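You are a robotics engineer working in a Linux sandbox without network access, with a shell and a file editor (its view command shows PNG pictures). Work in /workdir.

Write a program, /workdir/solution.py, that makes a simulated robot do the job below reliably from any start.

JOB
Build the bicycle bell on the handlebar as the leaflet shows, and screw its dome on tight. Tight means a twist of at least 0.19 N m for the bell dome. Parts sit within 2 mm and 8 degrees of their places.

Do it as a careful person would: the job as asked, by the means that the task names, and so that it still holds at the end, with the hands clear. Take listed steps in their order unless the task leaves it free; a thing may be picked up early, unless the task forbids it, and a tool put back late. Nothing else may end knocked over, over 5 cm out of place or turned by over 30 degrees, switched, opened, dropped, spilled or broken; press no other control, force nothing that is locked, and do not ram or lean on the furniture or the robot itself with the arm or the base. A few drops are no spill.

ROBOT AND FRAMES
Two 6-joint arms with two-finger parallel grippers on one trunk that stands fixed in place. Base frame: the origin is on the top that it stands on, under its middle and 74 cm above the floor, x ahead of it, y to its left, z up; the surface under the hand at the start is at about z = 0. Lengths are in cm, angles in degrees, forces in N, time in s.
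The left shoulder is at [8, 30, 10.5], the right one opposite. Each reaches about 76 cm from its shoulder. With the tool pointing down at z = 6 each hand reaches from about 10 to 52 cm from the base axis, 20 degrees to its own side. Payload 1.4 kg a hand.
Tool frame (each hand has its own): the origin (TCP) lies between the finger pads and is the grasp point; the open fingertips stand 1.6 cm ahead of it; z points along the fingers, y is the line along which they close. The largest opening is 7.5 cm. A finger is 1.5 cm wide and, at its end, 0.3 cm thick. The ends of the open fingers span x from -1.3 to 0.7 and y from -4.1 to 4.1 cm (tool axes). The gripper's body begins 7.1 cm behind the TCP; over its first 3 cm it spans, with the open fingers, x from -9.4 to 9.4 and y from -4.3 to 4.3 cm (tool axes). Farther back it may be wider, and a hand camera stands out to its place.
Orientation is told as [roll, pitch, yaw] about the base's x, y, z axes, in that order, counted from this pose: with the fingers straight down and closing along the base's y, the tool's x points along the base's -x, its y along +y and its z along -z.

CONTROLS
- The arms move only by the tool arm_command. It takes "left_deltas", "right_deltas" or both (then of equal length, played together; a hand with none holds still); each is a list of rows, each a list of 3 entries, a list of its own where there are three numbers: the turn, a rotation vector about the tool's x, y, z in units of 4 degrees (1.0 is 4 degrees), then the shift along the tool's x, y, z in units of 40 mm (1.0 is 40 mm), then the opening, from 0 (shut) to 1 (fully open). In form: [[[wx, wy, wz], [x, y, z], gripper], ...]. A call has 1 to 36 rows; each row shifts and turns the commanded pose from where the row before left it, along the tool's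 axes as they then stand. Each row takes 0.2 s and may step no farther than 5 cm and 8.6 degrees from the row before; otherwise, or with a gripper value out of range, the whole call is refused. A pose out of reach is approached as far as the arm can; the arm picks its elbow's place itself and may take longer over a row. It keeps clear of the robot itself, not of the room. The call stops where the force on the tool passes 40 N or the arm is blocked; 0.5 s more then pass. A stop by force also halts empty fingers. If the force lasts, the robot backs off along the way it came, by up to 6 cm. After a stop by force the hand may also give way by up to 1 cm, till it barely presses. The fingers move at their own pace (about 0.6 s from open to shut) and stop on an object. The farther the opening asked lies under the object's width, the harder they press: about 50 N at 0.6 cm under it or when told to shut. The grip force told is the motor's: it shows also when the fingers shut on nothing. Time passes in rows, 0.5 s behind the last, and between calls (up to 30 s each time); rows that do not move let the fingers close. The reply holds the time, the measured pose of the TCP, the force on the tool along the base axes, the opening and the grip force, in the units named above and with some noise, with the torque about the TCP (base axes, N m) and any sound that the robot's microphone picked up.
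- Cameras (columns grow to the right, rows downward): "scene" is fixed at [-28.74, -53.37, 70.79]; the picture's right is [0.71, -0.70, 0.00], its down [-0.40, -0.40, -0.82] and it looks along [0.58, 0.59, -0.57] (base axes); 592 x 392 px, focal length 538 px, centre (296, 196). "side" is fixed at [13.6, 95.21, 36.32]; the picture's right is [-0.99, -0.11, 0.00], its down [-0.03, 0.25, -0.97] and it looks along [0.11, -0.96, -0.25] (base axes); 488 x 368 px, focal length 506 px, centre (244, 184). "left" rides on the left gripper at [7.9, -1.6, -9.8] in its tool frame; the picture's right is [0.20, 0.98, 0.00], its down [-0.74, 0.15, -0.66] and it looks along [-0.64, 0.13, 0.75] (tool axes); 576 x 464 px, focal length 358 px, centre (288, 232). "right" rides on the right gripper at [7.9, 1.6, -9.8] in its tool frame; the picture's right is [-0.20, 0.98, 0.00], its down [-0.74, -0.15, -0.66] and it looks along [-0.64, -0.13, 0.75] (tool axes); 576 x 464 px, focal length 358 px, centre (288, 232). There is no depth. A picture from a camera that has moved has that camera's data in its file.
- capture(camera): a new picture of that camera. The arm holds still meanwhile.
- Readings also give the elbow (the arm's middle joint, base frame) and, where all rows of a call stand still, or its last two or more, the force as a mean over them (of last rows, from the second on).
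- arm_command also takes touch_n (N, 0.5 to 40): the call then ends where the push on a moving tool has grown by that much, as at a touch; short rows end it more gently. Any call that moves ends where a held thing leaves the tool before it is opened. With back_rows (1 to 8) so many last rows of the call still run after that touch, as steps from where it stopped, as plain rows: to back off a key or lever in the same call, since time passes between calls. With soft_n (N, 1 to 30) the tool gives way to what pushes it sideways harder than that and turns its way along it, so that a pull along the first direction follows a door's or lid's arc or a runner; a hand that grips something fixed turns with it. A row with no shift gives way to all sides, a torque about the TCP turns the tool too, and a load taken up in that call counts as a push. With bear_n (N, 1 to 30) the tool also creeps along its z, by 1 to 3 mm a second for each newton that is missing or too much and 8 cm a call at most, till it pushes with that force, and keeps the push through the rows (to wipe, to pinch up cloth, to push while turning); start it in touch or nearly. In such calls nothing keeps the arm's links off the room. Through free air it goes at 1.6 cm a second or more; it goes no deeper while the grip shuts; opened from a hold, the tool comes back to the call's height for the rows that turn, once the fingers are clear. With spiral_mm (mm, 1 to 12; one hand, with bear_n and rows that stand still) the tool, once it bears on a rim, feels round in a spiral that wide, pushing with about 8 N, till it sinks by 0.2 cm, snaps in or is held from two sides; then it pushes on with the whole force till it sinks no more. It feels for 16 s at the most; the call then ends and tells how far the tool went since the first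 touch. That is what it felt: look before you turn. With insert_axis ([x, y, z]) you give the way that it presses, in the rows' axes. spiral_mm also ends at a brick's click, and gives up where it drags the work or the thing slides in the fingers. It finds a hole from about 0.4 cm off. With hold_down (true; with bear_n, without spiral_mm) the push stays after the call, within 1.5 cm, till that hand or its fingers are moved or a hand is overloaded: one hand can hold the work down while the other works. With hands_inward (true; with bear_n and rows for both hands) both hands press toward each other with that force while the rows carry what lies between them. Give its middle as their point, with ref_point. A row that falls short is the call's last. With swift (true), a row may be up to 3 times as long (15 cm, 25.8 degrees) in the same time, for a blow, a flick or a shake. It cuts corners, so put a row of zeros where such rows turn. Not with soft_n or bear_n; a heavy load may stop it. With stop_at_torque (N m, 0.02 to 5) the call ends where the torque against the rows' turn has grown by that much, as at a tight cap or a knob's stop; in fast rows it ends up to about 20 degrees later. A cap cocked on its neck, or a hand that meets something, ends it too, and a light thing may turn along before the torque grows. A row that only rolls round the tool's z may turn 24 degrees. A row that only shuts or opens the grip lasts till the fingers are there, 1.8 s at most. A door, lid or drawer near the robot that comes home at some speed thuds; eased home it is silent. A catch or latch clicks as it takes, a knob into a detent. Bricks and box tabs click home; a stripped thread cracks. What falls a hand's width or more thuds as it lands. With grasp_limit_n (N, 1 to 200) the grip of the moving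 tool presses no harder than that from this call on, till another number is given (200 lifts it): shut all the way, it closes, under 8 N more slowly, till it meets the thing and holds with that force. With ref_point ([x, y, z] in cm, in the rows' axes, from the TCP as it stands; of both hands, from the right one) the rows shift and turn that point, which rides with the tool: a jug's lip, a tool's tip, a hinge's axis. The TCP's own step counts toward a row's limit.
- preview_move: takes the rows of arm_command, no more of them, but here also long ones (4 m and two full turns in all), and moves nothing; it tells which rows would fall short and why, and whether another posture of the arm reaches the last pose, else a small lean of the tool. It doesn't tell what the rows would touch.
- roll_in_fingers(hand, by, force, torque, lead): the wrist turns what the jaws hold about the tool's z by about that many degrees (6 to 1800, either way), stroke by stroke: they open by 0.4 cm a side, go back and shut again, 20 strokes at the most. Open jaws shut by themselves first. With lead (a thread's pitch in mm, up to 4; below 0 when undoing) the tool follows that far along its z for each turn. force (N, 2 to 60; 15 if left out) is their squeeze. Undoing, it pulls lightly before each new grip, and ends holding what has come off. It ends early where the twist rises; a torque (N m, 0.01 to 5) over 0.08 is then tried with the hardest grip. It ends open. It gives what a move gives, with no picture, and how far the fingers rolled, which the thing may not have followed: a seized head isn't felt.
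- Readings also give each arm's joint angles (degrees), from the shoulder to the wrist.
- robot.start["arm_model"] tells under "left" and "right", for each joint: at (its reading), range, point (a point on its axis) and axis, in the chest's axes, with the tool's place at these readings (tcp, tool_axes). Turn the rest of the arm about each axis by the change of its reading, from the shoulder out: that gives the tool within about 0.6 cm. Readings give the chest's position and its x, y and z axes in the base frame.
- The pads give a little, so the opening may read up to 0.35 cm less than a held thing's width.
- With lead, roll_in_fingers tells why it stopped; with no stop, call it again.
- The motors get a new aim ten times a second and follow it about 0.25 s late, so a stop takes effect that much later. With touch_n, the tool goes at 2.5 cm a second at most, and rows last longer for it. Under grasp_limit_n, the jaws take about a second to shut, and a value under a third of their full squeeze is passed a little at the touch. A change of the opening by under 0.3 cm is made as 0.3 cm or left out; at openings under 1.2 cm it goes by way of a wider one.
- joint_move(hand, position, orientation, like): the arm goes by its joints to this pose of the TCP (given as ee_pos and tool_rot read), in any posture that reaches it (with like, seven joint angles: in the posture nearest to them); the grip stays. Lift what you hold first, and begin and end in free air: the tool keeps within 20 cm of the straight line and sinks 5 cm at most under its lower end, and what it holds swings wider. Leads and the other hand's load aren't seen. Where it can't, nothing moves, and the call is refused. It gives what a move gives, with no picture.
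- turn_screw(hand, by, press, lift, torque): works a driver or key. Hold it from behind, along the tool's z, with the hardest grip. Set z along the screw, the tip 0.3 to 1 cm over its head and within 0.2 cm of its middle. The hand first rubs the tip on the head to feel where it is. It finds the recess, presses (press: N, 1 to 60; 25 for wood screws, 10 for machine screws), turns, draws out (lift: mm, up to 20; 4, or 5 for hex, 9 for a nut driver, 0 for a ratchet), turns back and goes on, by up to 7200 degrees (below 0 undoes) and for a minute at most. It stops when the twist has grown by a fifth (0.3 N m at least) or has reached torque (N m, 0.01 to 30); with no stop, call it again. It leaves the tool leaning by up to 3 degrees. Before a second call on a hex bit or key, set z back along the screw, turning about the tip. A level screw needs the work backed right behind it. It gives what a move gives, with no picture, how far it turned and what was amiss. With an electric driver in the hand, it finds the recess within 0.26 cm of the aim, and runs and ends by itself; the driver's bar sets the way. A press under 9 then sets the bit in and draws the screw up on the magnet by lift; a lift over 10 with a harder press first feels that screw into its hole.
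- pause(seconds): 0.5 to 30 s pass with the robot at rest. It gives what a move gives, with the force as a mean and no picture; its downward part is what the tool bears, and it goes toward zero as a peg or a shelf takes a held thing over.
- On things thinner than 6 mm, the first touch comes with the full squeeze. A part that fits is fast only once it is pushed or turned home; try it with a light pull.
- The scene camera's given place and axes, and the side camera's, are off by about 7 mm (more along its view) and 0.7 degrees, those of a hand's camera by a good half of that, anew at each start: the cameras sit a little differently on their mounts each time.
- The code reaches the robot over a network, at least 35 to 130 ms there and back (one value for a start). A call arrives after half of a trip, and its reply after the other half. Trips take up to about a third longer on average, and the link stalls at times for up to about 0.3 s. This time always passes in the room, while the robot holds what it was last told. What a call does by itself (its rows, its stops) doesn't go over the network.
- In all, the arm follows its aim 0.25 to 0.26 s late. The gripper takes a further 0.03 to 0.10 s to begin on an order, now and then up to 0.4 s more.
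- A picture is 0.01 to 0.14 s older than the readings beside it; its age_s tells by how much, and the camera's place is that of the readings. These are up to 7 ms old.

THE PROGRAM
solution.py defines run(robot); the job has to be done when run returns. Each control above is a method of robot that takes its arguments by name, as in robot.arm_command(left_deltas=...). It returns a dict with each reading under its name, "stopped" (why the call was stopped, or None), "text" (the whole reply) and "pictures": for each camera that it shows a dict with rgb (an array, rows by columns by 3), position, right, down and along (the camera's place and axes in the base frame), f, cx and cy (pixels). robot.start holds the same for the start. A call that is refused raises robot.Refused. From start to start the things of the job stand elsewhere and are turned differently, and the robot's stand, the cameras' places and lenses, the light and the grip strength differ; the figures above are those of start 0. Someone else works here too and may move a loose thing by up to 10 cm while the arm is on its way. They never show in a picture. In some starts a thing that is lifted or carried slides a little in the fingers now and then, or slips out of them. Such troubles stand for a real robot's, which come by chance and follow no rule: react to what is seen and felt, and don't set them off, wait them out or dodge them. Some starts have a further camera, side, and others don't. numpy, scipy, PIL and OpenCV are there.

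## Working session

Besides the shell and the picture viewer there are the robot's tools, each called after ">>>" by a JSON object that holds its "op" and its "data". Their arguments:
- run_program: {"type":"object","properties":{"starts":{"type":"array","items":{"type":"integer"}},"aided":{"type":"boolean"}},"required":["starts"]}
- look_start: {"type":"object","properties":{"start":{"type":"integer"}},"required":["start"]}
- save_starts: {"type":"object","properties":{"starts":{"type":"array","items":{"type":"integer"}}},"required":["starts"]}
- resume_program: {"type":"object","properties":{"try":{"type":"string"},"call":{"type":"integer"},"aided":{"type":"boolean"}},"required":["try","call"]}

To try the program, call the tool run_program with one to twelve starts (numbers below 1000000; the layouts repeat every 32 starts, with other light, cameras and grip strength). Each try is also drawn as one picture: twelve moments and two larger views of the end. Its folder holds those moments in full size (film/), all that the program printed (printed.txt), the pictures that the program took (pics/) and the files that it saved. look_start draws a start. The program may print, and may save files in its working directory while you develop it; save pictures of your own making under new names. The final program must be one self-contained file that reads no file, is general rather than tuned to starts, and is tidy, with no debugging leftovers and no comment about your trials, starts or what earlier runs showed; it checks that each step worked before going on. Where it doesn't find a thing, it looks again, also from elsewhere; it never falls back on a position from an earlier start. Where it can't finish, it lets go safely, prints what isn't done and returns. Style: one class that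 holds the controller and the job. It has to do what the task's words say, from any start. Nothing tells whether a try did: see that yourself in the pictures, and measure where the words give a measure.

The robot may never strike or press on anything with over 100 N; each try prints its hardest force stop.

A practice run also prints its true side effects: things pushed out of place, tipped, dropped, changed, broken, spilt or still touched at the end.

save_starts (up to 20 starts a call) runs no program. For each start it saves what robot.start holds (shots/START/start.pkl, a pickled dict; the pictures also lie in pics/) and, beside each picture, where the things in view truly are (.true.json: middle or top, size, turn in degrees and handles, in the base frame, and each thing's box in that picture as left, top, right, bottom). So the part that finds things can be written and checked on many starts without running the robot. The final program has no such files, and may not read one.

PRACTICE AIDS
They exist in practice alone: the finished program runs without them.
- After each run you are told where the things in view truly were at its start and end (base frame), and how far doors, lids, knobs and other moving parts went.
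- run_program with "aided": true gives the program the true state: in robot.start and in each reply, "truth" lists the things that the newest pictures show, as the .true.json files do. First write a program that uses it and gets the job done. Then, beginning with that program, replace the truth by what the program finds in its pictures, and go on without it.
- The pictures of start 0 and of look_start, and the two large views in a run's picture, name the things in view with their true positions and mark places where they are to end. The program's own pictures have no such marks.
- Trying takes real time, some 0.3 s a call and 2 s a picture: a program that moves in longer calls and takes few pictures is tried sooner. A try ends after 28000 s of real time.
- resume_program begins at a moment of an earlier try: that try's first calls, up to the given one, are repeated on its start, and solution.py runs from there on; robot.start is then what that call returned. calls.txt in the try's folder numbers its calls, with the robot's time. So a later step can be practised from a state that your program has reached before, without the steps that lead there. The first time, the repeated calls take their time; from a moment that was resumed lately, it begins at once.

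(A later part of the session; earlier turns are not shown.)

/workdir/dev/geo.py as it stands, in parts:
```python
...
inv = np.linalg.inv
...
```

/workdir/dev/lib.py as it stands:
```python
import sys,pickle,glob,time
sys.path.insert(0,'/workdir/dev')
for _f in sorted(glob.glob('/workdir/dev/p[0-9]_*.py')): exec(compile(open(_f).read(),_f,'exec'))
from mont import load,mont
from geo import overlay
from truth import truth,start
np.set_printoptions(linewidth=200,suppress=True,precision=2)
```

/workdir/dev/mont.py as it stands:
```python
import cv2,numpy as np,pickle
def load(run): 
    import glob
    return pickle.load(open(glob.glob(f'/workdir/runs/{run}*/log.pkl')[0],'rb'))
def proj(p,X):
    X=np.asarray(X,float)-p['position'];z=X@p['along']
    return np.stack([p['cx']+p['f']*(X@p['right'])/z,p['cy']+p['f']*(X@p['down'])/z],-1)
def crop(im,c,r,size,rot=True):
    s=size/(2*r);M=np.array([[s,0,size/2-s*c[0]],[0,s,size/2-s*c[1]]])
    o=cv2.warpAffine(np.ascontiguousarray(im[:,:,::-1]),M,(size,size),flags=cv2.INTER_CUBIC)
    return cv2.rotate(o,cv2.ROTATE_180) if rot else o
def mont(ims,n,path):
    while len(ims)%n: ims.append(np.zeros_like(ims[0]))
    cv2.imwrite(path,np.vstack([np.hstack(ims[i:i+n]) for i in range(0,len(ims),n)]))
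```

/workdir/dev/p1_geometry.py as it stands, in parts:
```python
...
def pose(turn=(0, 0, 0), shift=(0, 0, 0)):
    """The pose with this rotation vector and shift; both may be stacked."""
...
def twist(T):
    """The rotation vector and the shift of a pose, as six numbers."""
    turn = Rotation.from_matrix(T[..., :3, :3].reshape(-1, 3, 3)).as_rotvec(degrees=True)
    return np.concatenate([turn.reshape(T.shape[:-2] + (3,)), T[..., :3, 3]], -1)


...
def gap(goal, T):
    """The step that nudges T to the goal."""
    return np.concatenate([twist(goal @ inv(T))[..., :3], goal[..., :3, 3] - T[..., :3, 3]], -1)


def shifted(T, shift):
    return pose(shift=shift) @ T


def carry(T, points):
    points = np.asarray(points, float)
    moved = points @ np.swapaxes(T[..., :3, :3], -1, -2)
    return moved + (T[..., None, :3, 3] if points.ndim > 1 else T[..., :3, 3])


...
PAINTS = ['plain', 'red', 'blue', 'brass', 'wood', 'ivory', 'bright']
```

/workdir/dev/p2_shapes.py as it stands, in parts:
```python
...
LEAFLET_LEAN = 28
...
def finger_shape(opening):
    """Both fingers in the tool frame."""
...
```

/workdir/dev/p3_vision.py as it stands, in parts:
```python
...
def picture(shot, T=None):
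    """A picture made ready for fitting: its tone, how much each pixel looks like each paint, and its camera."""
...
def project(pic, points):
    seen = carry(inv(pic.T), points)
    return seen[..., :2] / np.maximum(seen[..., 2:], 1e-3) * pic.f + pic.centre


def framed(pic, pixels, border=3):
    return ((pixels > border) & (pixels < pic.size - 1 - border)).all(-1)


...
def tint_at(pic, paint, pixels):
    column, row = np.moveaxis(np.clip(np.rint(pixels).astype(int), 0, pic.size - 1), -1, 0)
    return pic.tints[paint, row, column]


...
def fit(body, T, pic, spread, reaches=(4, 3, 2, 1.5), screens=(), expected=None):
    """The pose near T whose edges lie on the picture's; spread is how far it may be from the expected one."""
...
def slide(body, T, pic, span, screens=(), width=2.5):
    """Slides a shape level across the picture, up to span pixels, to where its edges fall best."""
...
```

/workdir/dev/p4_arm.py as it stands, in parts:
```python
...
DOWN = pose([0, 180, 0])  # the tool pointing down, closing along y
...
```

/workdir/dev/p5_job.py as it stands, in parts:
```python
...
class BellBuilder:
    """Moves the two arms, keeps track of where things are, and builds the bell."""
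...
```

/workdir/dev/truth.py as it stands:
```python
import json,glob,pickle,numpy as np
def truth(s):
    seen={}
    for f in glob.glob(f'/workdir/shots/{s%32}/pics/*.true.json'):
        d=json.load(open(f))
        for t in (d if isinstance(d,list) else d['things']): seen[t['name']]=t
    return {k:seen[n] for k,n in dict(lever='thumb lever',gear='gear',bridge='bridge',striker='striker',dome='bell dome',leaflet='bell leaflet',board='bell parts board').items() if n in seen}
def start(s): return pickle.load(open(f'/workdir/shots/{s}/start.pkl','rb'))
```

>>> {"op": "run_program", "data": {"starts": [43,44,46,47,48,49,50,51,52,53,54], "aided": true}}

```text
start 43: the program ran to its end; ended at 59 s after 34 calls; force stops 0; side effects: none; picture: runs/012_start43/film.png
truly, at the start (base frame, cm): thumb lever middle [21.6, 8.4, 0.7], turned -119.0 degrees; gear middle [39.3, 26.1, 2.0], turned -84.0 degrees; bridge middle [34.4, 18.0, 2.2], turned -84.0 degrees; striker middle [38.0, 35.2, 0.7], turned 175.0 degrees; bell dome middle [28.6, -20.9, 1.3], turned 54.0 degrees; bell parts board middle [36.7, 21.8, 1.1], turned -84.0 degrees; bell leaflet middle [59.4, 13.8, 13.3], turned -94.0 degrees
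truly, at the end (base frame, cm): thumb lever middle [21.6, 8.4, 0.7], turned -119.0 degrees; gear middle [39.3, 26.1, 2.0], turned -84.0 degrees; bridge middle [34.4, 18.0, 2.2], turned -84.0 degrees; striker middle [38.0, 35.2, 0.7], turned 175.0 degrees; bell dome middle [28.6, -20.9, 1.3], turned 54.0 degrees; bell parts board middle [36.7, 21.8, 1.1], turned -84.0 degrees; bell leaflet middle [59.4, 13.8, 13.3], turned -94.0 degrees

start 44: the program ran to its end; ended at 61 s after 34 calls; force stops 0; side effects: none; picture: runs/012_start44/film.png
truly, at the start (base frame, cm): thumb lever middle [41.6, 0.5, 0.7], turned 22.0 degrees; gear middle [21.8, 18.1, 2.0], turned -109.0 degrees; bridge middle [13.9, 12.9, 2.2], turned -109.0 degrees; striker middle [41.0, 25.2, 0.7], turned -160.0 degrees; bell dome middle [20.1, -22.1, 1.3], turned 126.0 degrees; bell leaflet middle [62.1, 14.8, 13.3], turned -88.0 degrees; bell parts board middle [17.7, 15.3, 1.1], turned -109.0 degrees
truly, at the end (base frame, cm): thumb lever middle [41.6, 0.5, 0.7], turned 22.0 degrees; gear middle [21.8, 18.1, 2.0], turned -109.0 degrees; bridge middle [13.9, 12.9, 2.2], turned -109.0 degrees; striker middle [41.0, 25.2, 0.7], turned -160.0 degrees; bell dome middle [20.1, -22.1, 1.3], turned 126.0 degrees; bell parts board middle [17.7, 15.3, 1.1], turned -109.0 degrees; bell leaflet middle [62.1, 14.8, 13.3], turned -88.0 degrees; white plug middle [11.2, 75.1, 0.6], turned 0.0 degrees

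start 46: the program ran to its end; ended at 61 s after 34 calls; force stops 0; side effects: none; picture: runs/012_start46/film.png
truly, at the start (base frame, cm): thumb lever middle [40.5, 7.8, 0.7], turned -150.0 degrees; gear middle [31.8, 22.4, 2.0], turned -120.0 degrees; bridge middle [23.1, 18.7, 2.2], turned -120.0 degrees; striker middle [25.7, 0.4, 0.7], turned 23.0 degrees; bell dome middle [22.3, -14.5, 1.3], turned -40.0 degrees; bell parts board middle [27.3, 20.4, 1.1], turned -120.0 degrees; bell leaflet middle [61.8, 8.5, 13.3], turned -88.0 degrees
truly, at the end (base frame, cm): thumb lever middle [40.5, 7.8, 0.7], turned -150.0 degrees; gear middle [31.8, 22.4, 2.0], turned -120.0 degrees; bridge middle [23.1, 18.7, 2.2], turned -120.0 degrees; striker middle [25.7, 0.4, 0.7], turned 23.0 degrees; bell dome middle [22.3, -14.5, 1.3], turned -40.0 degrees; bell parts board middle [27.3, 20.4, 1.1], turned -120.0 degrees; blue plug middle [20.2, 75.0, 0.8], turned 0.0 degrees

start 47: the program ran to its end; ended at 59 s after 34 calls; force stops 0; side effects: none; picture: runs/012_start47/film.png
truly, at the start (base frame, cm): thumb lever middle [33.7, 3.8, 0.7], turned 56.0 degrees; gear middle [32.7, 16.2, 2.0], turned -85.0 degrees; bridge middle [27.5, 8.2, 2.2], turned -85.0 degrees; striker middle [18.8, -18.9, 0.7], turned -41.0 degrees; bell dome middle [18.5, -8.8, 1.3], turned -76.0 degrees; bell parts board middle [30.0, 12.0, 1.1], turned -85.0 degrees; bell leaflet middle [54.3, 6.4, 13.3], turned -100.0 degrees; blue plug middle [20.2, 65.0, 0.8], turned 0.0 degrees
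truly, at the end (base frame, cm): thumb lever middle [33.7, 3.8, 0.7], turned 56.0 degrees; gear middle [32.7, 16.2, 2.0], turned -85.0 degrees; bridge middle [27.5, 8.2, 2.2], turned -85.0 degrees; striker middle [18.8, -18.9, 0.7], turned -41.0 degrees; bell dome middle [18.5, -8.8, 1.3], turned -76.0 degrees; bell parts board middle [30.0, 12.0, 1.1], turned -85.0 degrees; white plug middle [11.2, 65.1, 0.6], turned 0.0 degrees; bell leaflet middle [54.3, 6.4, 13.3], turned -100.0 degrees

start 48: the program ran to its end; ended at 61 s after 34 calls; force stops 0; side effects: none; picture: runs/012_start48/film.png
truly, at the start (base frame, cm): thumb lever middle [22.1, 0.7, 1.3], turned -109.0 degrees; gear middle [24.2, 13.6, 2.0], turned -110.0 degrees; bridge middle [16.1, 8.6, 2.2], turned -110.0 degrees; striker middle [35.2, 17.2, 0.7], turned 144.0 degrees; bell dome middle [25.5, -21.4, 1.3], turned 97.0 degrees; bell leaflet middle [53.3, 10.2, 13.3], turned -93.0 degrees; bell parts board middle [20.0, 10.9, 1.1], turned -110.0 degrees
truly, at the end (base frame, cm): thumb lever middle [22.1, 0.7, 1.3], turned -109.0 degrees; gear middle [24.2, 13.6, 2.0], turned -110.0 degrees; bridge middle [16.1, 8.6, 2.2], turned -110.0 degrees; striker middle [35.2, 17.2, 0.7], turned 144.0 degrees; bell dome middle [25.5, -21.4, 1.3], turned 97.0 degrees; bell parts board middle [20.0, 10.9, 1.1], turned -110.0 degrees; bell leaflet middle [53.3, 10.2, 13.3], turned -93.0 degrees

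start 49: the program ran to its end; ended at 59 s after 34 calls; force stops 0; side effects: none; picture: runs/012_start49/film.png
truly, at the start (base frame, cm): thumb lever middle [18.1, -1.0, 0.7], turned 127.0 degrees; gear middle [32.6, 21.1, 2.0], turned -96.0 degrees; bridge middle [25.9, 14.3, 2.2], turned -96.0 degrees; striker middle [24.6, -15.6, 0.7], turned 50.0 degrees; bell dome middle [43.6, -27.0, 1.3], turned -28.0 degrees; bell parts board middle [29.1, 17.4, 1.1], turned -96.0 degrees; bell leaflet middle [59.4, 2.9, 13.3], turned -83.0 degrees
truly, at the end (base frame, cm): thumb lever middle [18.1, -1.0, 0.7], turned 127.0 degrees; gear middle [32.6, 21.1, 2.0], turned -96.0 degrees; bridge middle [25.9, 14.3, 2.2], turned -96.0 degrees; striker middle [24.6, -15.6, 0.7], turned 50.0 degrees; bell dome middle [43.6, -27.0, 1.3], turned -28.0 degrees; bell parts board middle [29.1, 17.4, 1.1], turned -96.0 degrees; blue plug middle [20.2, 70.0, 0.8], turned 0.0 degrees

start 50: the program ran to its end; ended at 59 s after 34 calls; force stops 0; side effects: none; picture: runs/012_start50/film.png
truly, at the start (base frame, cm): thumb lever middle [39.6, 28.0, 0.7], turned -179.0 degrees; striker middle [37.4, 3.0, 0.7], turned 74.0 degrees; bell dome middle [44.2, -24.4, 1.3], turned 9.0 degrees; bell parts board middle [28.2, 19.9, 1.1], turned -91.0 degrees; bell leaflet middle [59.2, 6.2, 13.3], turned -81.0 degrees
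truly, at the end (base frame, cm): thumb lever middle [39.6, 28.0, 0.7], turned -179.0 degrees; bridge middle [25.4, 16.4, 2.2], turned -91.0 degrees; striker middle [37.4, 3.0, 0.7], turned 74.0 degrees; bell dome middle [44.2, -24.4, 1.3], turned 9.0 degrees; bell parts board middle [28.2, 19.9, 1.1], turned -91.0 degrees

start 51: the program ran to its end; ended at 59 s after 34 calls; force stops 0; side effects: none; picture: runs/012_start51/film.png
truly, at the start (base frame, cm): thumb lever middle [24.1, 9.4, 0.7], turned 164.0 degrees; gear middle [51.9, 28.7, 2.0], turned -137.0 degrees; bridge middle [42.5, 27.8, 2.2], turned -137.0 degrees; striker middle [51.4, 38.9, 0.7], turned -47.0 degrees; bell dome middle [9.4, 12.5, 1.3], turned -99.0 degrees; bell parts board middle [47.0, 28.2, 1.1], turned -137.0 degrees; bell leaflet middle [70.1, 6.3, 13.3], turned -141.0 degrees
truly, at the end (base frame, cm): thumb lever middle [24.1, 9.4, 0.7], turned 164.0 degrees; gear middle [51.9, 28.7, 2.0], turned -137.0 degrees; bridge middle [42.5, 27.8, 2.2], turned -137.0 degrees; striker middle [51.4, 38.9, 0.7], turned -47.0 degrees; bell dome middle [9.4, 12.5, 1.3], turned -99.0 degrees; bell parts board middle [47.0, 28.2, 1.1], turned -137.0 degrees

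start 52: the program ran to its end; ended at 61 s after 34 calls; force stops 0; side effects: none; picture: runs/012_start52/film.png
truly, at the start (base frame, cm): gear middle [27.9, 19.7, 2.0], turned -117.0 degrees; bridge middle [19.3, 15.6, 2.2], turned -117.0 degrees; striker middle [25.6, -0.1, 0.6], turned -121.0 degrees; bell dome middle [37.9, -35.1, 1.3], turned -120.0 degrees; bell leaflet middle [54.0, 25.8, 13.3], turned -96.0 degrees; bell parts board middle [23.4, 17.5, 1.1], turned -117.0 degrees
truly, at the end (base frame, cm): thumb lever middle [36.3, 1.2, 0.7], turned 76.0 degrees; gear middle [27.9, 19.7, 2.0], turned -117.0 degrees; bridge middle [19.3, 15.6, 2.2], turned -117.0 degrees; striker middle [25.6, -0.1, 0.6], turned -121.0 degrees; bell dome middle [37.9, -35.1, 1.3], turned -120.0 degrees; bell parts board middle [23.4, 17.5, 1.1], turned -117.0 degrees; bell leaflet middle [54.0, 25.8, 13.3], turned -96.0 degrees

start 53: the program ran to its end; ended at 59 s after 34 calls; force stops 0; side effects: none; picture: runs/012_start53/film.png
truly, at the start (base frame, cm): thumb lever middle [20.2, 11.8, 0.7], turned 32.0 degrees; gear middle [31.7, 27.5, 2.0], turned -90.0 degrees; bridge middle [25.9, 20.0, 2.2], turned -90.0 degrees; striker middle [18.0, 24.2, 0.7], turned 128.0 degrees; bell dome middle [27.1, -7.4, 1.3], turned 93.0 degrees; bell parts board middle [28.7, 23.5, 1.1], turned -90.0 degrees; bell leaflet middle [49.9, 12.6, 13.3], turned -86.0 degrees
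truly, at the end (base frame, cm): thumb lever middle [20.2, 11.8, 0.7], turned 32.0 degrees; gear middle [31.7, 27.5, 2.0], turned -90.0 degrees; bridge middle [25.9, 20.0, 2.2], turned -90.0 degrees; striker middle [18.0, 24.2, 0.7], turned 128.0 degrees; bell dome middle [27.1, -7.4, 1.3], turned 93.0 degrees; bell parts board middle [28.7, 23.5, 1.1], turned -90.0 degrees; bell leaflet middle [49.9, 12.6, 13.3], turned -86.0 degrees

start 54: the program ran to its end; ended at 60 s after 34 calls; force stops 0; side effects: none; picture: runs/012_start54/film.png
truly, at the start (base frame, cm): thumb lever middle [20.6, 8.4, 0.7], turned 173.0 degrees; gear middle [34.3, 22.5, 2.0], turned -82.0 degrees; bridge middle [29.6, 14.3, 2.2], turned -82.0 degrees; striker middle [42.9, 10.5, 0.7], turned -40.0 degrees; bell dome middle [27.8, -26.3, 1.3], turned -31.0 degrees; bell parts board middle [31.9, 18.1, 1.1], turned -82.0 degrees; bell leaflet middle [59.2, 12.5, 13.3], turned -96.0 degrees
truly, at the end (base frame, cm): thumb lever middle [20.6, 8.4, 0.7], turned 173.0 degrees; gear middle [34.3, 22.5, 2.0], turned -82.0 degrees; bridge middle [29.6, 14.3, 2.2], turned -82.0 degrees; striker middle [42.9, 10.5, 0.7], turned -40.0 degrees; bell dome middle [27.8, -26.3, 1.3], turned -31.0 degrees; bell parts board middle [31.9, 18.1, 1.1], turned -82.0 degrees; bell leaflet middle [59.2, 12.5, 13.3], turned -96.0 degrees
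```

>>> {"op": "run_program", "data": {"starts": [55,56,57,58,59,60,61,62,63], "aided": true}}

```text
start 55: the program ran to its end; ended at 60 s after 34 calls; force stops 0; side effects: none; picture: runs/013_start55/film.png
truly, at the start (base frame, cm): thumb lever middle [34.0, -2.7, 1.1], turned 29.0 degrees; gear middle [21.5, 10.3, 2.0], turned -85.0 degrees; bridge middle [16.4, 2.2, 2.2], turned -85.0 degrees; striker middle [38.4, -12.2, 0.7], turned 52.0 degrees; bell dome middle [34.3, -31.5, 1.3], turned 85.0 degrees; bell leaflet middle [54.3, 10.0, 13.3], turned -92.0 degrees; bell parts board middle [18.9, 6.0, 1.1], turned -85.0 degrees
truly, at the end (base frame, cm): thumb lever middle [34.0, -2.7, 1.1], turned 29.0 degrees; gear middle [21.5, 10.3, 2.0], turned -85.0 degrees; bridge middle [16.4, 2.2, 2.2], turned -85.0 degrees; striker middle [38.4, -12.2, 0.7], turned 52.0 degrees; bell dome middle [34.3, -31.5, 1.3], turned 85.0 degrees; bell parts board middle [18.9, 6.0, 1.1], turned -85.0 degrees; bell leaflet middle [54.3, 10.0, 13.3], turned -92.0 degrees

start 56: the program ran to its end; ended at 59 s after 34 calls; force stops 0; side effects: none; picture: runs/013_start56/film.png
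truly, at the start (base frame, cm): thumb lever middle [20.1, -6.0, 0.7], turned -113.0 degrees; gear middle [18.4, 15.0, 2.0], turned -100.0 degrees; bridge middle [11.4, 8.7, 2.2], turned -100.0 degrees; striker middle [29.3, -3.1, 0.7], turned -91.0 degrees; bell dome middle [15.8, -15.9, 1.3], turned 31.0 degrees; bell leaflet middle [48.0, 7.8, 13.3], turned -102.0 degrees; bell parts board middle [14.8, 11.6, 1.1], turned -100.0 degrees
truly, at the end (base frame, cm): thumb lever middle [20.1, -6.0, 0.7], turned -113.0 degrees; gear middle [18.4, 15.0, 2.0], turned -100.0 degrees; bridge middle [11.4, 8.7, 2.2], turned -100.0 degrees; striker middle [29.3, -3.1, 0.7], turned -91.0 degrees; bell dome middle [15.8, -15.9, 1.3], turned 31.0 degrees; bell parts board middle [14.8, 11.6, 1.1], turned -100.0 degrees; bell leaflet middle [48.0, 7.8, 13.3], turned -102.0 degrees; blue plug middle [15.2, 75.0, 0.8], turned 0.0 degrees

start 57: the program ran to its end; ended at 61 s after 34 calls; force stops 0; side effects: none; picture: runs/013_start57/film.png
truly, at the start (base frame, cm): thumb lever middle [14.7, 10.1, 0.7], turned 82.0 degrees; gear middle [28.5, 11.5, 2.0], turned -90.0 degrees; bridge middle [22.7, 4.0, 2.2], turned -90.0 degrees; striker middle [34.6, 15.6, 0.7], turned 137.0 degrees; bell dome middle [22.3, -48.6, 1.3], turned -160.0 degrees; bell leaflet middle [48.7, 5.4, 13.3], turned -92.0 degrees; bell parts board middle [25.5, 7.5, 1.1], turned -90.0 degrees; blue plug middle [15.2, 65.0, 0.8], turned 0.0 degrees
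truly, at the end (base frame, cm): thumb lever middle [14.7, 10.1, 0.7], turned 82.0 degrees; gear middle [28.5, 11.5, 2.0], turned -90.0 degrees; bridge middle [22.7, 4.0, 2.2], turned -90.0 degrees; striker middle [34.6, 15.6, 0.7], turned 137.0 degrees; bell dome middle [22.3, -48.6, 1.3], turned -160.0 degrees; bell parts board middle [25.5, 7.5, 1.1], turned -90.0 degrees; blue plug middle [15.2, 65.0, 0.8], turned 0.0 degrees; white plug middle [6.2, 65.1, 0.6], turned 0.0 degrees; bell leaflet middle [48.7, 5.4, 13.3], turned -92.0 degrees

start 58: the program ran to its end; ended at 60 s after 34 calls; force stops 0; side effects: none; picture: runs/013_start58/film.png
truly, at the start (base frame, cm): thumb lever middle [26.2, 18.3, 0.7], turned -70.0 degrees; gear middle [24.0, 12.1, 2.0], turned -98.0 degrees; bridge middle [17.2, 5.4, 2.2], turned -98.0 degrees; striker middle [20.5, -14.2, 0.7], turned -58.0 degrees; bell dome middle [20.8, -35.1, 1.3], turned -75.0 degrees; bell leaflet middle [51.7, 11.5, 13.3], turned -86.0 degrees; bell parts board middle [20.5, 8.5, 1.1], turned -98.0 degrees; blue plug middle [20.2, 65.0, 0.8], turned 0.0 degrees
truly, at the end (base frame, cm): thumb lever middle [26.2, 18.3, 0.7], turned -70.0 degrees; gear middle [24.0, 12.1, 2.0], turned -98.0 degrees; bridge middle [17.2, 5.4, 2.2], turned -98.0 degrees; striker middle [20.5, -14.2, 0.7], turned -58.0 degrees; bell dome middle [20.8, -35.1, 1.3], turned -75.0 degrees; bell parts board middle [20.5, 8.5, 1.1], turned -98.0 degrees; blue plug middle [20.2, 65.0, 0.8], turned 0.0 degrees; bell leaflet middle [51.7, 11.5, 13.3], turned -86.0 degrees

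start 59: the program ran to its end; ended at 61 s after 34 calls; force stops 0; side effects: none; picture: runs/013_start59/film.png
truly, at the start (base frame, cm): thumb lever middle [17.1, -10.4, 0.7], turned 62.0 degrees; gear middle [18.9, 16.0, 2.0], turned -74.0 degrees; bridge middle [15.4, 7.2, 2.2], turned -74.0 degrees; striker middle [24.8, -12.8, 0.7], turned 109.0 degrees; bell dome middle [40.1, -24.8, 1.3], turned 9.0 degrees; bell leaflet middle [56.6, 11.6, 13.3], turned -84.0 degrees; bell parts board middle [17.1, 11.4, 1.1], turned -74.0 degrees
truly, at the end (base frame, cm): thumb lever middle [17.1, -10.4, 0.7], turned 62.0 degrees; gear middle [18.9, 16.0, 2.0], turned -74.0 degrees; bridge middle [15.4, 7.2, 2.2], turned -74.0 degrees; striker middle [24.8, -12.8, 0.7], turned 109.0 degrees; bell dome middle [40.1, -24.8, 1.3], turned 9.0 degrees; bell parts board middle [17.1, 11.4, 1.1], turned -74.0 degrees; bell leaflet middle [56.6, 11.6, 13.3], turned -84.0 degrees

start 60: the program ran to its end; ended at 58 s after 34 calls; force stops 0; side effects: none; picture: runs/013_start60/film.png
truly, at the start (base frame, cm): thumb lever middle [36.6, 1.7, 0.7], turned 175.0 degrees; gear middle [33.3, 24.1, 2.0], turned -117.0 degrees; bridge middle [24.7, 20.1, 2.2], turned -117.0 degrees; striker middle [19.5, 5.0, 0.7], turned 136.0 degrees; bell dome middle [35.9, -29.2, 1.3], turned 24.0 degrees; bell leaflet middle [55.7, 23.8, 13.3], turned -96.0 degrees; bell parts board middle [28.8, 21.9, 1.1], turned -117.0 degrees
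truly, at the end (base frame, cm): thumb lever middle [36.6, 1.7, 0.7], turned 175.0 degrees; gear middle [33.3, 24.1, 2.0], turned -117.0 degrees; bridge middle [24.7, 20.1, 2.2], turned -117.0 degrees; striker middle [19.5, 5.0, 0.7], turned 136.0 degrees; bell dome middle [35.9, -29.2, 1.3], turned 24.0 degrees; bell parts board middle [28.8, 21.9, 1.1], turned -117.0 degrees; bell leaflet middle [55.7, 23.8, 13.3], turned -96.0 degrees; white plug middle [11.2, 75.1, 0.6], turned 0.0 degrees

start 61: the program ran to its end; ended at 61 s after 34 calls; force stops 0; side effects: none; picture: runs/013_start61/film.png
truly, at the start (base frame, cm): thumb lever middle [26.3, -28.4, 0.7], turned -100.0 degrees; gear middle [32.0, 13.1, 2.0], turned -114.0 degrees; bridge middle [23.6, 8.7, 2.2], turned -114.0 degrees; striker middle [25.7, 19.2, 1.9], turned 107.0 degrees; bell dome middle [24.1, -18.4, 1.3], turned -13.0 degrees; bell parts board middle [27.6, 10.7, 1.1], turned -114.0 degrees; bell leaflet middle [54.5, -0.5, 13.3], turned -83.0 degrees
truly, at the end (base frame, cm): thumb lever middle [26.3, -28.4, 0.7], turned -100.0 degrees; gear middle [32.0, 13.1, 2.0], turned -114.0 degrees; bridge middle [23.6, 8.7, 2.2], turned -114.0 degrees; striker middle [25.7, 19.2, 1.9], turned 107.0 degrees; bell dome middle [24.1, -18.4, 1.3], turned -13.0 degrees; bell parts board middle [27.6, 10.7, 1.1], turned -114.0 degrees

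start 62: the program ran to its end; ended at 60 s after 34 calls; force stops 0; side effects: none; picture: runs/013_start62/film.png
truly, at the start (base frame, cm): thumb lever middle [31.8, 19.4, 0.7], turned -42.0 degrees; gear middle [33.7, 9.9, 2.0], turned -94.0 degrees; bridge middle [27.4, 2.8, 2.2], turned -94.0 degrees; striker middle [18.2, 4.7, 0.7], turned -113.0 degrees; bell dome middle [25.4, -31.8, 1.3], turned 59.0 degrees; bell leaflet middle [50.7, 9.2, 13.3], turned -89.0 degrees; bell parts board middle [30.5, 6.1, 1.1], turned -94.0 degrees
truly, at the end (base frame, cm): thumb lever middle [31.8, 19.4, 0.7], turned -42.0 degrees; gear middle [33.7, 9.9, 2.0], turned -94.0 degrees; bridge middle [27.4, 2.8, 2.2], turned -94.0 degrees; striker middle [18.2, 4.7, 0.7], turned -113.0 degrees; bell dome middle [25.4, -31.8, 1.3], turned 59.0 degrees; bell parts board middle [30.5, 6.1, 1.1], turned -94.0 degrees; white plug middle [11.2, 65.1, 0.6], turned 0.0 degrees; bell leaflet middle [50.7, 9.2, 13.3], turned -89.0 degrees

start 63: the program ran to its end; ended at 61 s after 34 calls; force stops 0; side effects: none; picture: runs/013_start63/film.png
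truly, at the start (base frame, cm): thumb lever middle [23.4, 30.2, 0.7], turned 23.0 degrees; gear middle [33.3, 20.7, 2.0], turned -84.0 degrees; bridge middle [28.3, 12.7, 2.2], turned -84.0 degrees; striker middle [40.4, -9.8, 0.7], turned 36.0 degrees; bell dome middle [25.5, -15.5, 1.3], turned 86.0 degrees; bell leaflet middle [55.5, 20.5, 13.3], turned -77.0 degrees; bell parts board middle [30.8, 16.4, 1.1], turned -84.0 degrees
truly, at the end (base frame, cm): thumb lever middle [23.4, 30.2, 0.7], turned 23.0 degrees; gear middle [33.3, 20.7, 2.0], turned -84.0 degrees; bridge middle [28.3, 12.7, 2.2], turned -84.0 degrees; striker middle [40.4, -9.8, 0.7], turned 36.0 degrees; bell dome middle [25.5, -15.5, 1.3], turned 86.0 degrees; bell parts board middle [30.8, 16.4, 1.1], turned -84.0 degrees; bell leaflet middle [55.5, 20.5, 13.3], turned -77.0 degrees
```

```bash
cd /workdir/dev; cat >> p3_vision.py <<'E'


WIDE, NARROW = (9, 7, 6, 5, 4, 3, 2, 1.5), (4, 3, 2, 1.5, 1.5)


def camera_on_tool(shot, mount, opening):
    """Corrects the told place of a hand's camera by where its own fingers show in a picture."""
    pic, fingers = picture(shot, DOWN @ mount), finger_shape(opening)
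    fits = [fit(fingers, slide(fingers, shifted(DOWN, Z * depth), pic, 24)[1], pic, [.3, .3, .3, .5, .5, .5], WIDE)
            for depth in (-.4, 0, .4)]
    best = max(fits, key=lambda found: found.match)
    return inv(best.T) @ pic.T, best.match


def find_leaflet(pics):
    """The leaflet's pose, from where its bright foot and sides stand out against the table."""
    lean = np.array([np.sin(np.radians(LEAFLET_LEAN)), 0, np.cos(np.radians(LEAFLET_LEAN))])
    foot = np.outer(np.linspace(-19, 19, 20), Y)
    sides = np.array([(rise * lean + side * 21 * Y, side * Y) for rise in range(2, 14, 2) for side in (-1, 1)])
    inside = np.r_[foot + 1.3 * lean, sides[:, 0] - 1.3 * sides[:, 1]]
    outside = np.r_[foot - 1.5 * X, sides[:, 0] + 1.5 * sides[:, 1]]
    grid = np.mgrid[-60:61:4, 28:72:1, -36:37:2].reshape(3, -1).T
    poses = pose(np.outer(grid[:, 0], Z)) @ pose(shift=np.c_[grid[:, 1:], np.zeros(len(grid))])
    scores = np.zeros(len(poses))
    for pic in pics:
        inner, outer = project(pic, carry(poses, inside)), project(pic, carry(poses, outside))
        parting = tint_at(pic, PAINTS.index('bright'), inner) - tint_at(pic, PAINTS.index('bright'), outer)
        scores += (parting * framed(pic, inner) * framed(pic, outer)).sum(1)
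    return poses[scores.argmax()]
E
cat > data.py <<'E'
from lib import *
RUNS=sorted(glob.glob('/workdir/runs/01[0-3]_start*'),key=lambda r:int(r.split('start')[1])%32)
def num(r): return int(r.split('start')[1])
def get(r): return pickle.load(open(r+'/start.pkl','rb')),pickle.load(open(r+'/log.pkl','rb'))
class Fake:
    Refused=Exception
    def __init__(s,st): s.start=st
    def capture(s,camera): return {'pictures':{camera:s.l['pic']}}
def builder(r):
    st,L=get(r);b=BellBuilder(Fake(st));return b,L
def look(b,l):
    b.reading=l['read'];b.robot.l=l;p=b.look(l['cam']);p.rgb=l['pic']['rgb'];return p
E
cat > t4.py <<'E'
from data import *
out={}
for r in RUNS:
    b,L=builder(r);s=f'{num(r):2d} ';M={}
    for l in L:
        if l['tag']=='fingers':
            A=b.arms[l['cam']];m,q=camera_on_tool(l['pic'],A.mount,l['read'][l['cam']+'_gripper_width']);M[l['cam']]=m
            s+=f"{gap(m,A.mount)} {q:.2f} "
    t=time.time();T=find_leaflet([picture(p) for p in b.robot.start['pictures'].values()]);t=time.time()-t
    tr=truth(num(r))['leaflet'];G=pose([0,0,tr['yaw']+90],tr['centre'][:2]+[0])@pose(shift=[-9.65,0,0])
    print(s,twist(inv(G)@T)[2:5].round(1),len(b.robot.start['pictures']),round(t,1));out[r]=M,T
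pickle.dump(out,open('mounts.pkl','wb'))
E
python t4.py
```

```text
32 [ 0.09 -0.25 -0.26 -0.18 -0.14  0.77] 0.00 [ 0.09  0.07 -0.39  0.77  0.12  0.52] 0.00  [-1.   0.6  0.4] 4 1.0
 0 [-0.25 -0.2   0.06  0.61 -0.02  0.28] 0.00 [ 0.15 -0.22 -0.23  0.3   0.28  0.24] 0.00  [-5.   0.7  1.6] 4 0.9
33 [-0.07 -0.64  0.12 -0.36  0.53  0.31] 0.00 [-0.12 -0.06  0.1   0.08 -0.58  0.42] 0.00  [-0.   0.   1.7] 4 1.0
34 [-0.14 -0.27  0.41  0.18  0.29 -0.17] 0.00 [-0.04 -0.39 -0.2  -0.03 -0.18 -0.1 ] 0.00  [ 0.  -0.5  0.5] 4 0.9
35 [ 0.06 -0.44 -0.06  0.02  0.07 -0.14] 0.00 [-0.31 -0.1  -0.22 -0.13 -0.23  0.32] 0.00  [-1.   0.4 -0.6] 4 1.0
36 [-0.09 -0.36  0.    0.34 -0.41  0.57] 0.00 [-0.2  -0.37  0.71  0.18  0.92  0.05] 0.00  [-0.   0.6 -0.6] 4 0.9
37 [-0.18 -0.53  0.18  0.08  0.05 -0.27] 0.00 [-0.37  0.05 -0.37  1.14 -0.03 -0.03] 0.00  [-3.   0.7  6.7] 4 1.0
38 [ 1.02  0.77 -0.37  0.05 -0.09 -0.22] 0.00 [-0.3  -0.36  0.51  0.5   0.44 -0.12] 0.00  [-1.  -0.1 -1.1] 4 0.9
39 [ 0.28 -0.4   0.26  0.32  0.04 -0.25] 0.00 [-0.1  -0.02 -0.05 -0.17 -0.47 -0.15] 0.00  [ 1.  -0.3  0.5] 4 1.0
40 [ 0.13 -0.47  0.28 -0.26 -0.31  0.36] 0.00 [ 0.03 -0.08  0.05  0.38 -0.31 -0.23] 0.00  [-1.   0.1  2. ] 4 0.9
41 [ 0.22 -0.26 -0.14  0.08  0.03 -0.1 ] 0.00 [-0.42 -0.37  0.95  0.33  0.76 -0.23] 0.00  [-0.   2.4 -1. ] 4 0.9
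42 [-0.19 -0.52 -0.01  0.41 -0.09 -0.1 ] 0.00 [-0.31 -0.3  -0.14 -0.41 -0.06  0.12] 0.00  [-1.   0.2 -0. ] 4 0.9
43 [-0.06 -0.33  0.58  0.58  0.64 -0.17] 0.00 [ 0.05 -0.31 -0.49 -0.42 -0.09 -0.03] 0.00  [0.  0.4 0.1] 4 1.0
44 [ 0.58 -0.64 -0.32  0.61 -0.28 -0.53] 0.00 [-0.05 -0.29 -0.32 -0.19  0.09  0.45] 0.00  [ 2.  -0.3 -0.8] 4 0.9
13 [-0.07  0.07  0.05  0.54  0.02 -0.03] 0.00 [-0.29 -0.51 -0.37  0.11 -0.15  0.19] 0.00  [  5.   27.6 -29.9] 4 1.0
46 [-0.03 -0.02  0.57  0.25 -0.06  0.17] 0.00 [-0.3  -0.43  0.25 -0.06 -0.31  0.39] 0.00  [ 2.  -0.6 -0.5] 4 0.9
47 [-0.05 -0.6  -0.03 -0.78  0.02  0.21] 0.00 [ 0.03 -0.47 -0.46 -0.04  0.39  0.19] 0.00  [-2.  -0.2 -1.2] 4 1.0
48 [-0.02 -0.35 -0.16  0.1  -0.21 -0.32] 0.00 [-0.17 -0.47 -0.11  0.42 -0.15 -0.07] 0.00  [-1.  -0.8  2.3] 4 0.9
49 [-0.13 -0.23  0.02  0.13  0.28  0.34] 0.00 [ 0.09 -0.56  0.    0.1  -0.05 -0.27] 0.00  [-11.   -3.    3.4] 4 1.0
50 [ 0.14 -0.08  0.17  0.05  0.44  0.12] 0.00 [ 0.41 -0.38 -0.17  0.49 -0.12 -0.11] 0.00  [-1.   0.2  0.3] 4 0.9
51 [ 0.04 -0.29  0.07  0.5  -0.24  0.3 ] 0.00 [-0.1  -0.01 -0.17 -0.35 -0.31  0.41] 0.00  [ 55.    9.4 -27.2] 4 1.0
52 [ 0.06 -0.58  0.61 -0.21  0.24  0.27] 0.00 [ 0.14  0.06 -0.13  1.12 -0.25  0.35] 0.00  [ 2.  -0.6  4.1] 4 0.9
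53 [-0.06 -0.72 -0.11 -0.18 -0.08  0.07] 0.00 [-0.16 -0.27 -0.44 -0.2  -0.27  0.46] 0.00  [-4.  -0.1  2.1] 4 1.0
54 [-0.01 -0.19 -0.06  0.4  -0.23 -0.03] 0.00 [-0.09 -0.1  -0.13  0.37  0.08  0.19] 0.00  [-2.  -0.2  1.7] 4 0.9
55 [ 0.09 -0.14 -0.07  1.03 -0.17  0.06] 0.00 [ 0.13 -0.5  -0.27  0.05 -0.21  0.24] 0.00  [-2.   0.2  0.6] 4 1.0
56 [-0.21 -0.66  0.04  0.26 -0.12 -0.16] 0.00 [ 0.27 -0.29 -0.3   0.47  0.58 -0.55] 0.00  [-0.   0.3  0.4] 4 0.9
57 [ 0.65 -0.68  0.26  0.53  0.05 -0.1 ] 0.00 [-0.31 -0.27 -0.13  0.58 -0.13 -0.31] 0.00  [-2.  -0.6 -0.4] 4 1.0
58 [ 0.02 -0.61 -0.12 -0.06 -0.03  0.39] 0.00 [ 0.08 -0.39 -0.13  0.85 -0.03 -0.03] 0.00  [-0.   1.3  0.1] 4 0.9
59 [ 0.15 -0.47  0.12 -0.12  0.04  0.03] 0.00 [-0.12  0.04  0.09  1.17  0.22  0.06] 0.00  [-2.  -0.6  0.7] 4 1.0
60 [-0.09 -0.27  0.08 -0.08 -0.32 -0.02] 0.00 [-0.38 -0.15 -0.02  0.43 -0.27  0.32] 0.00  [ 2.  -1.3  2. ] 4 0.9
61 [-0.2  -0.28 -0.2  -0.72  0.25  0.14] 0.00 [-0.31 -0.43 -0.27 -0.5  -0.2   0.29] 0.00  [-3.   0.3  0.8] 4 1.0
62 [-0.1  -0.64 -0.21  0.18 -0.19 -0.22] 0.00 [ 0.02 -0.06 -0.24  0.33  0.05 -0.48] 0.00  [-1.  -1.1 -1. ] 4 0.9
63 [0.07 0.02 0.17 0.96 0.09 0.47] 0.00 [ 0.16 -0.31 -0.33  0.44 -0.05 -0.11] 0.00  [-1.  -0.9 -0.3] 4 1.0
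```

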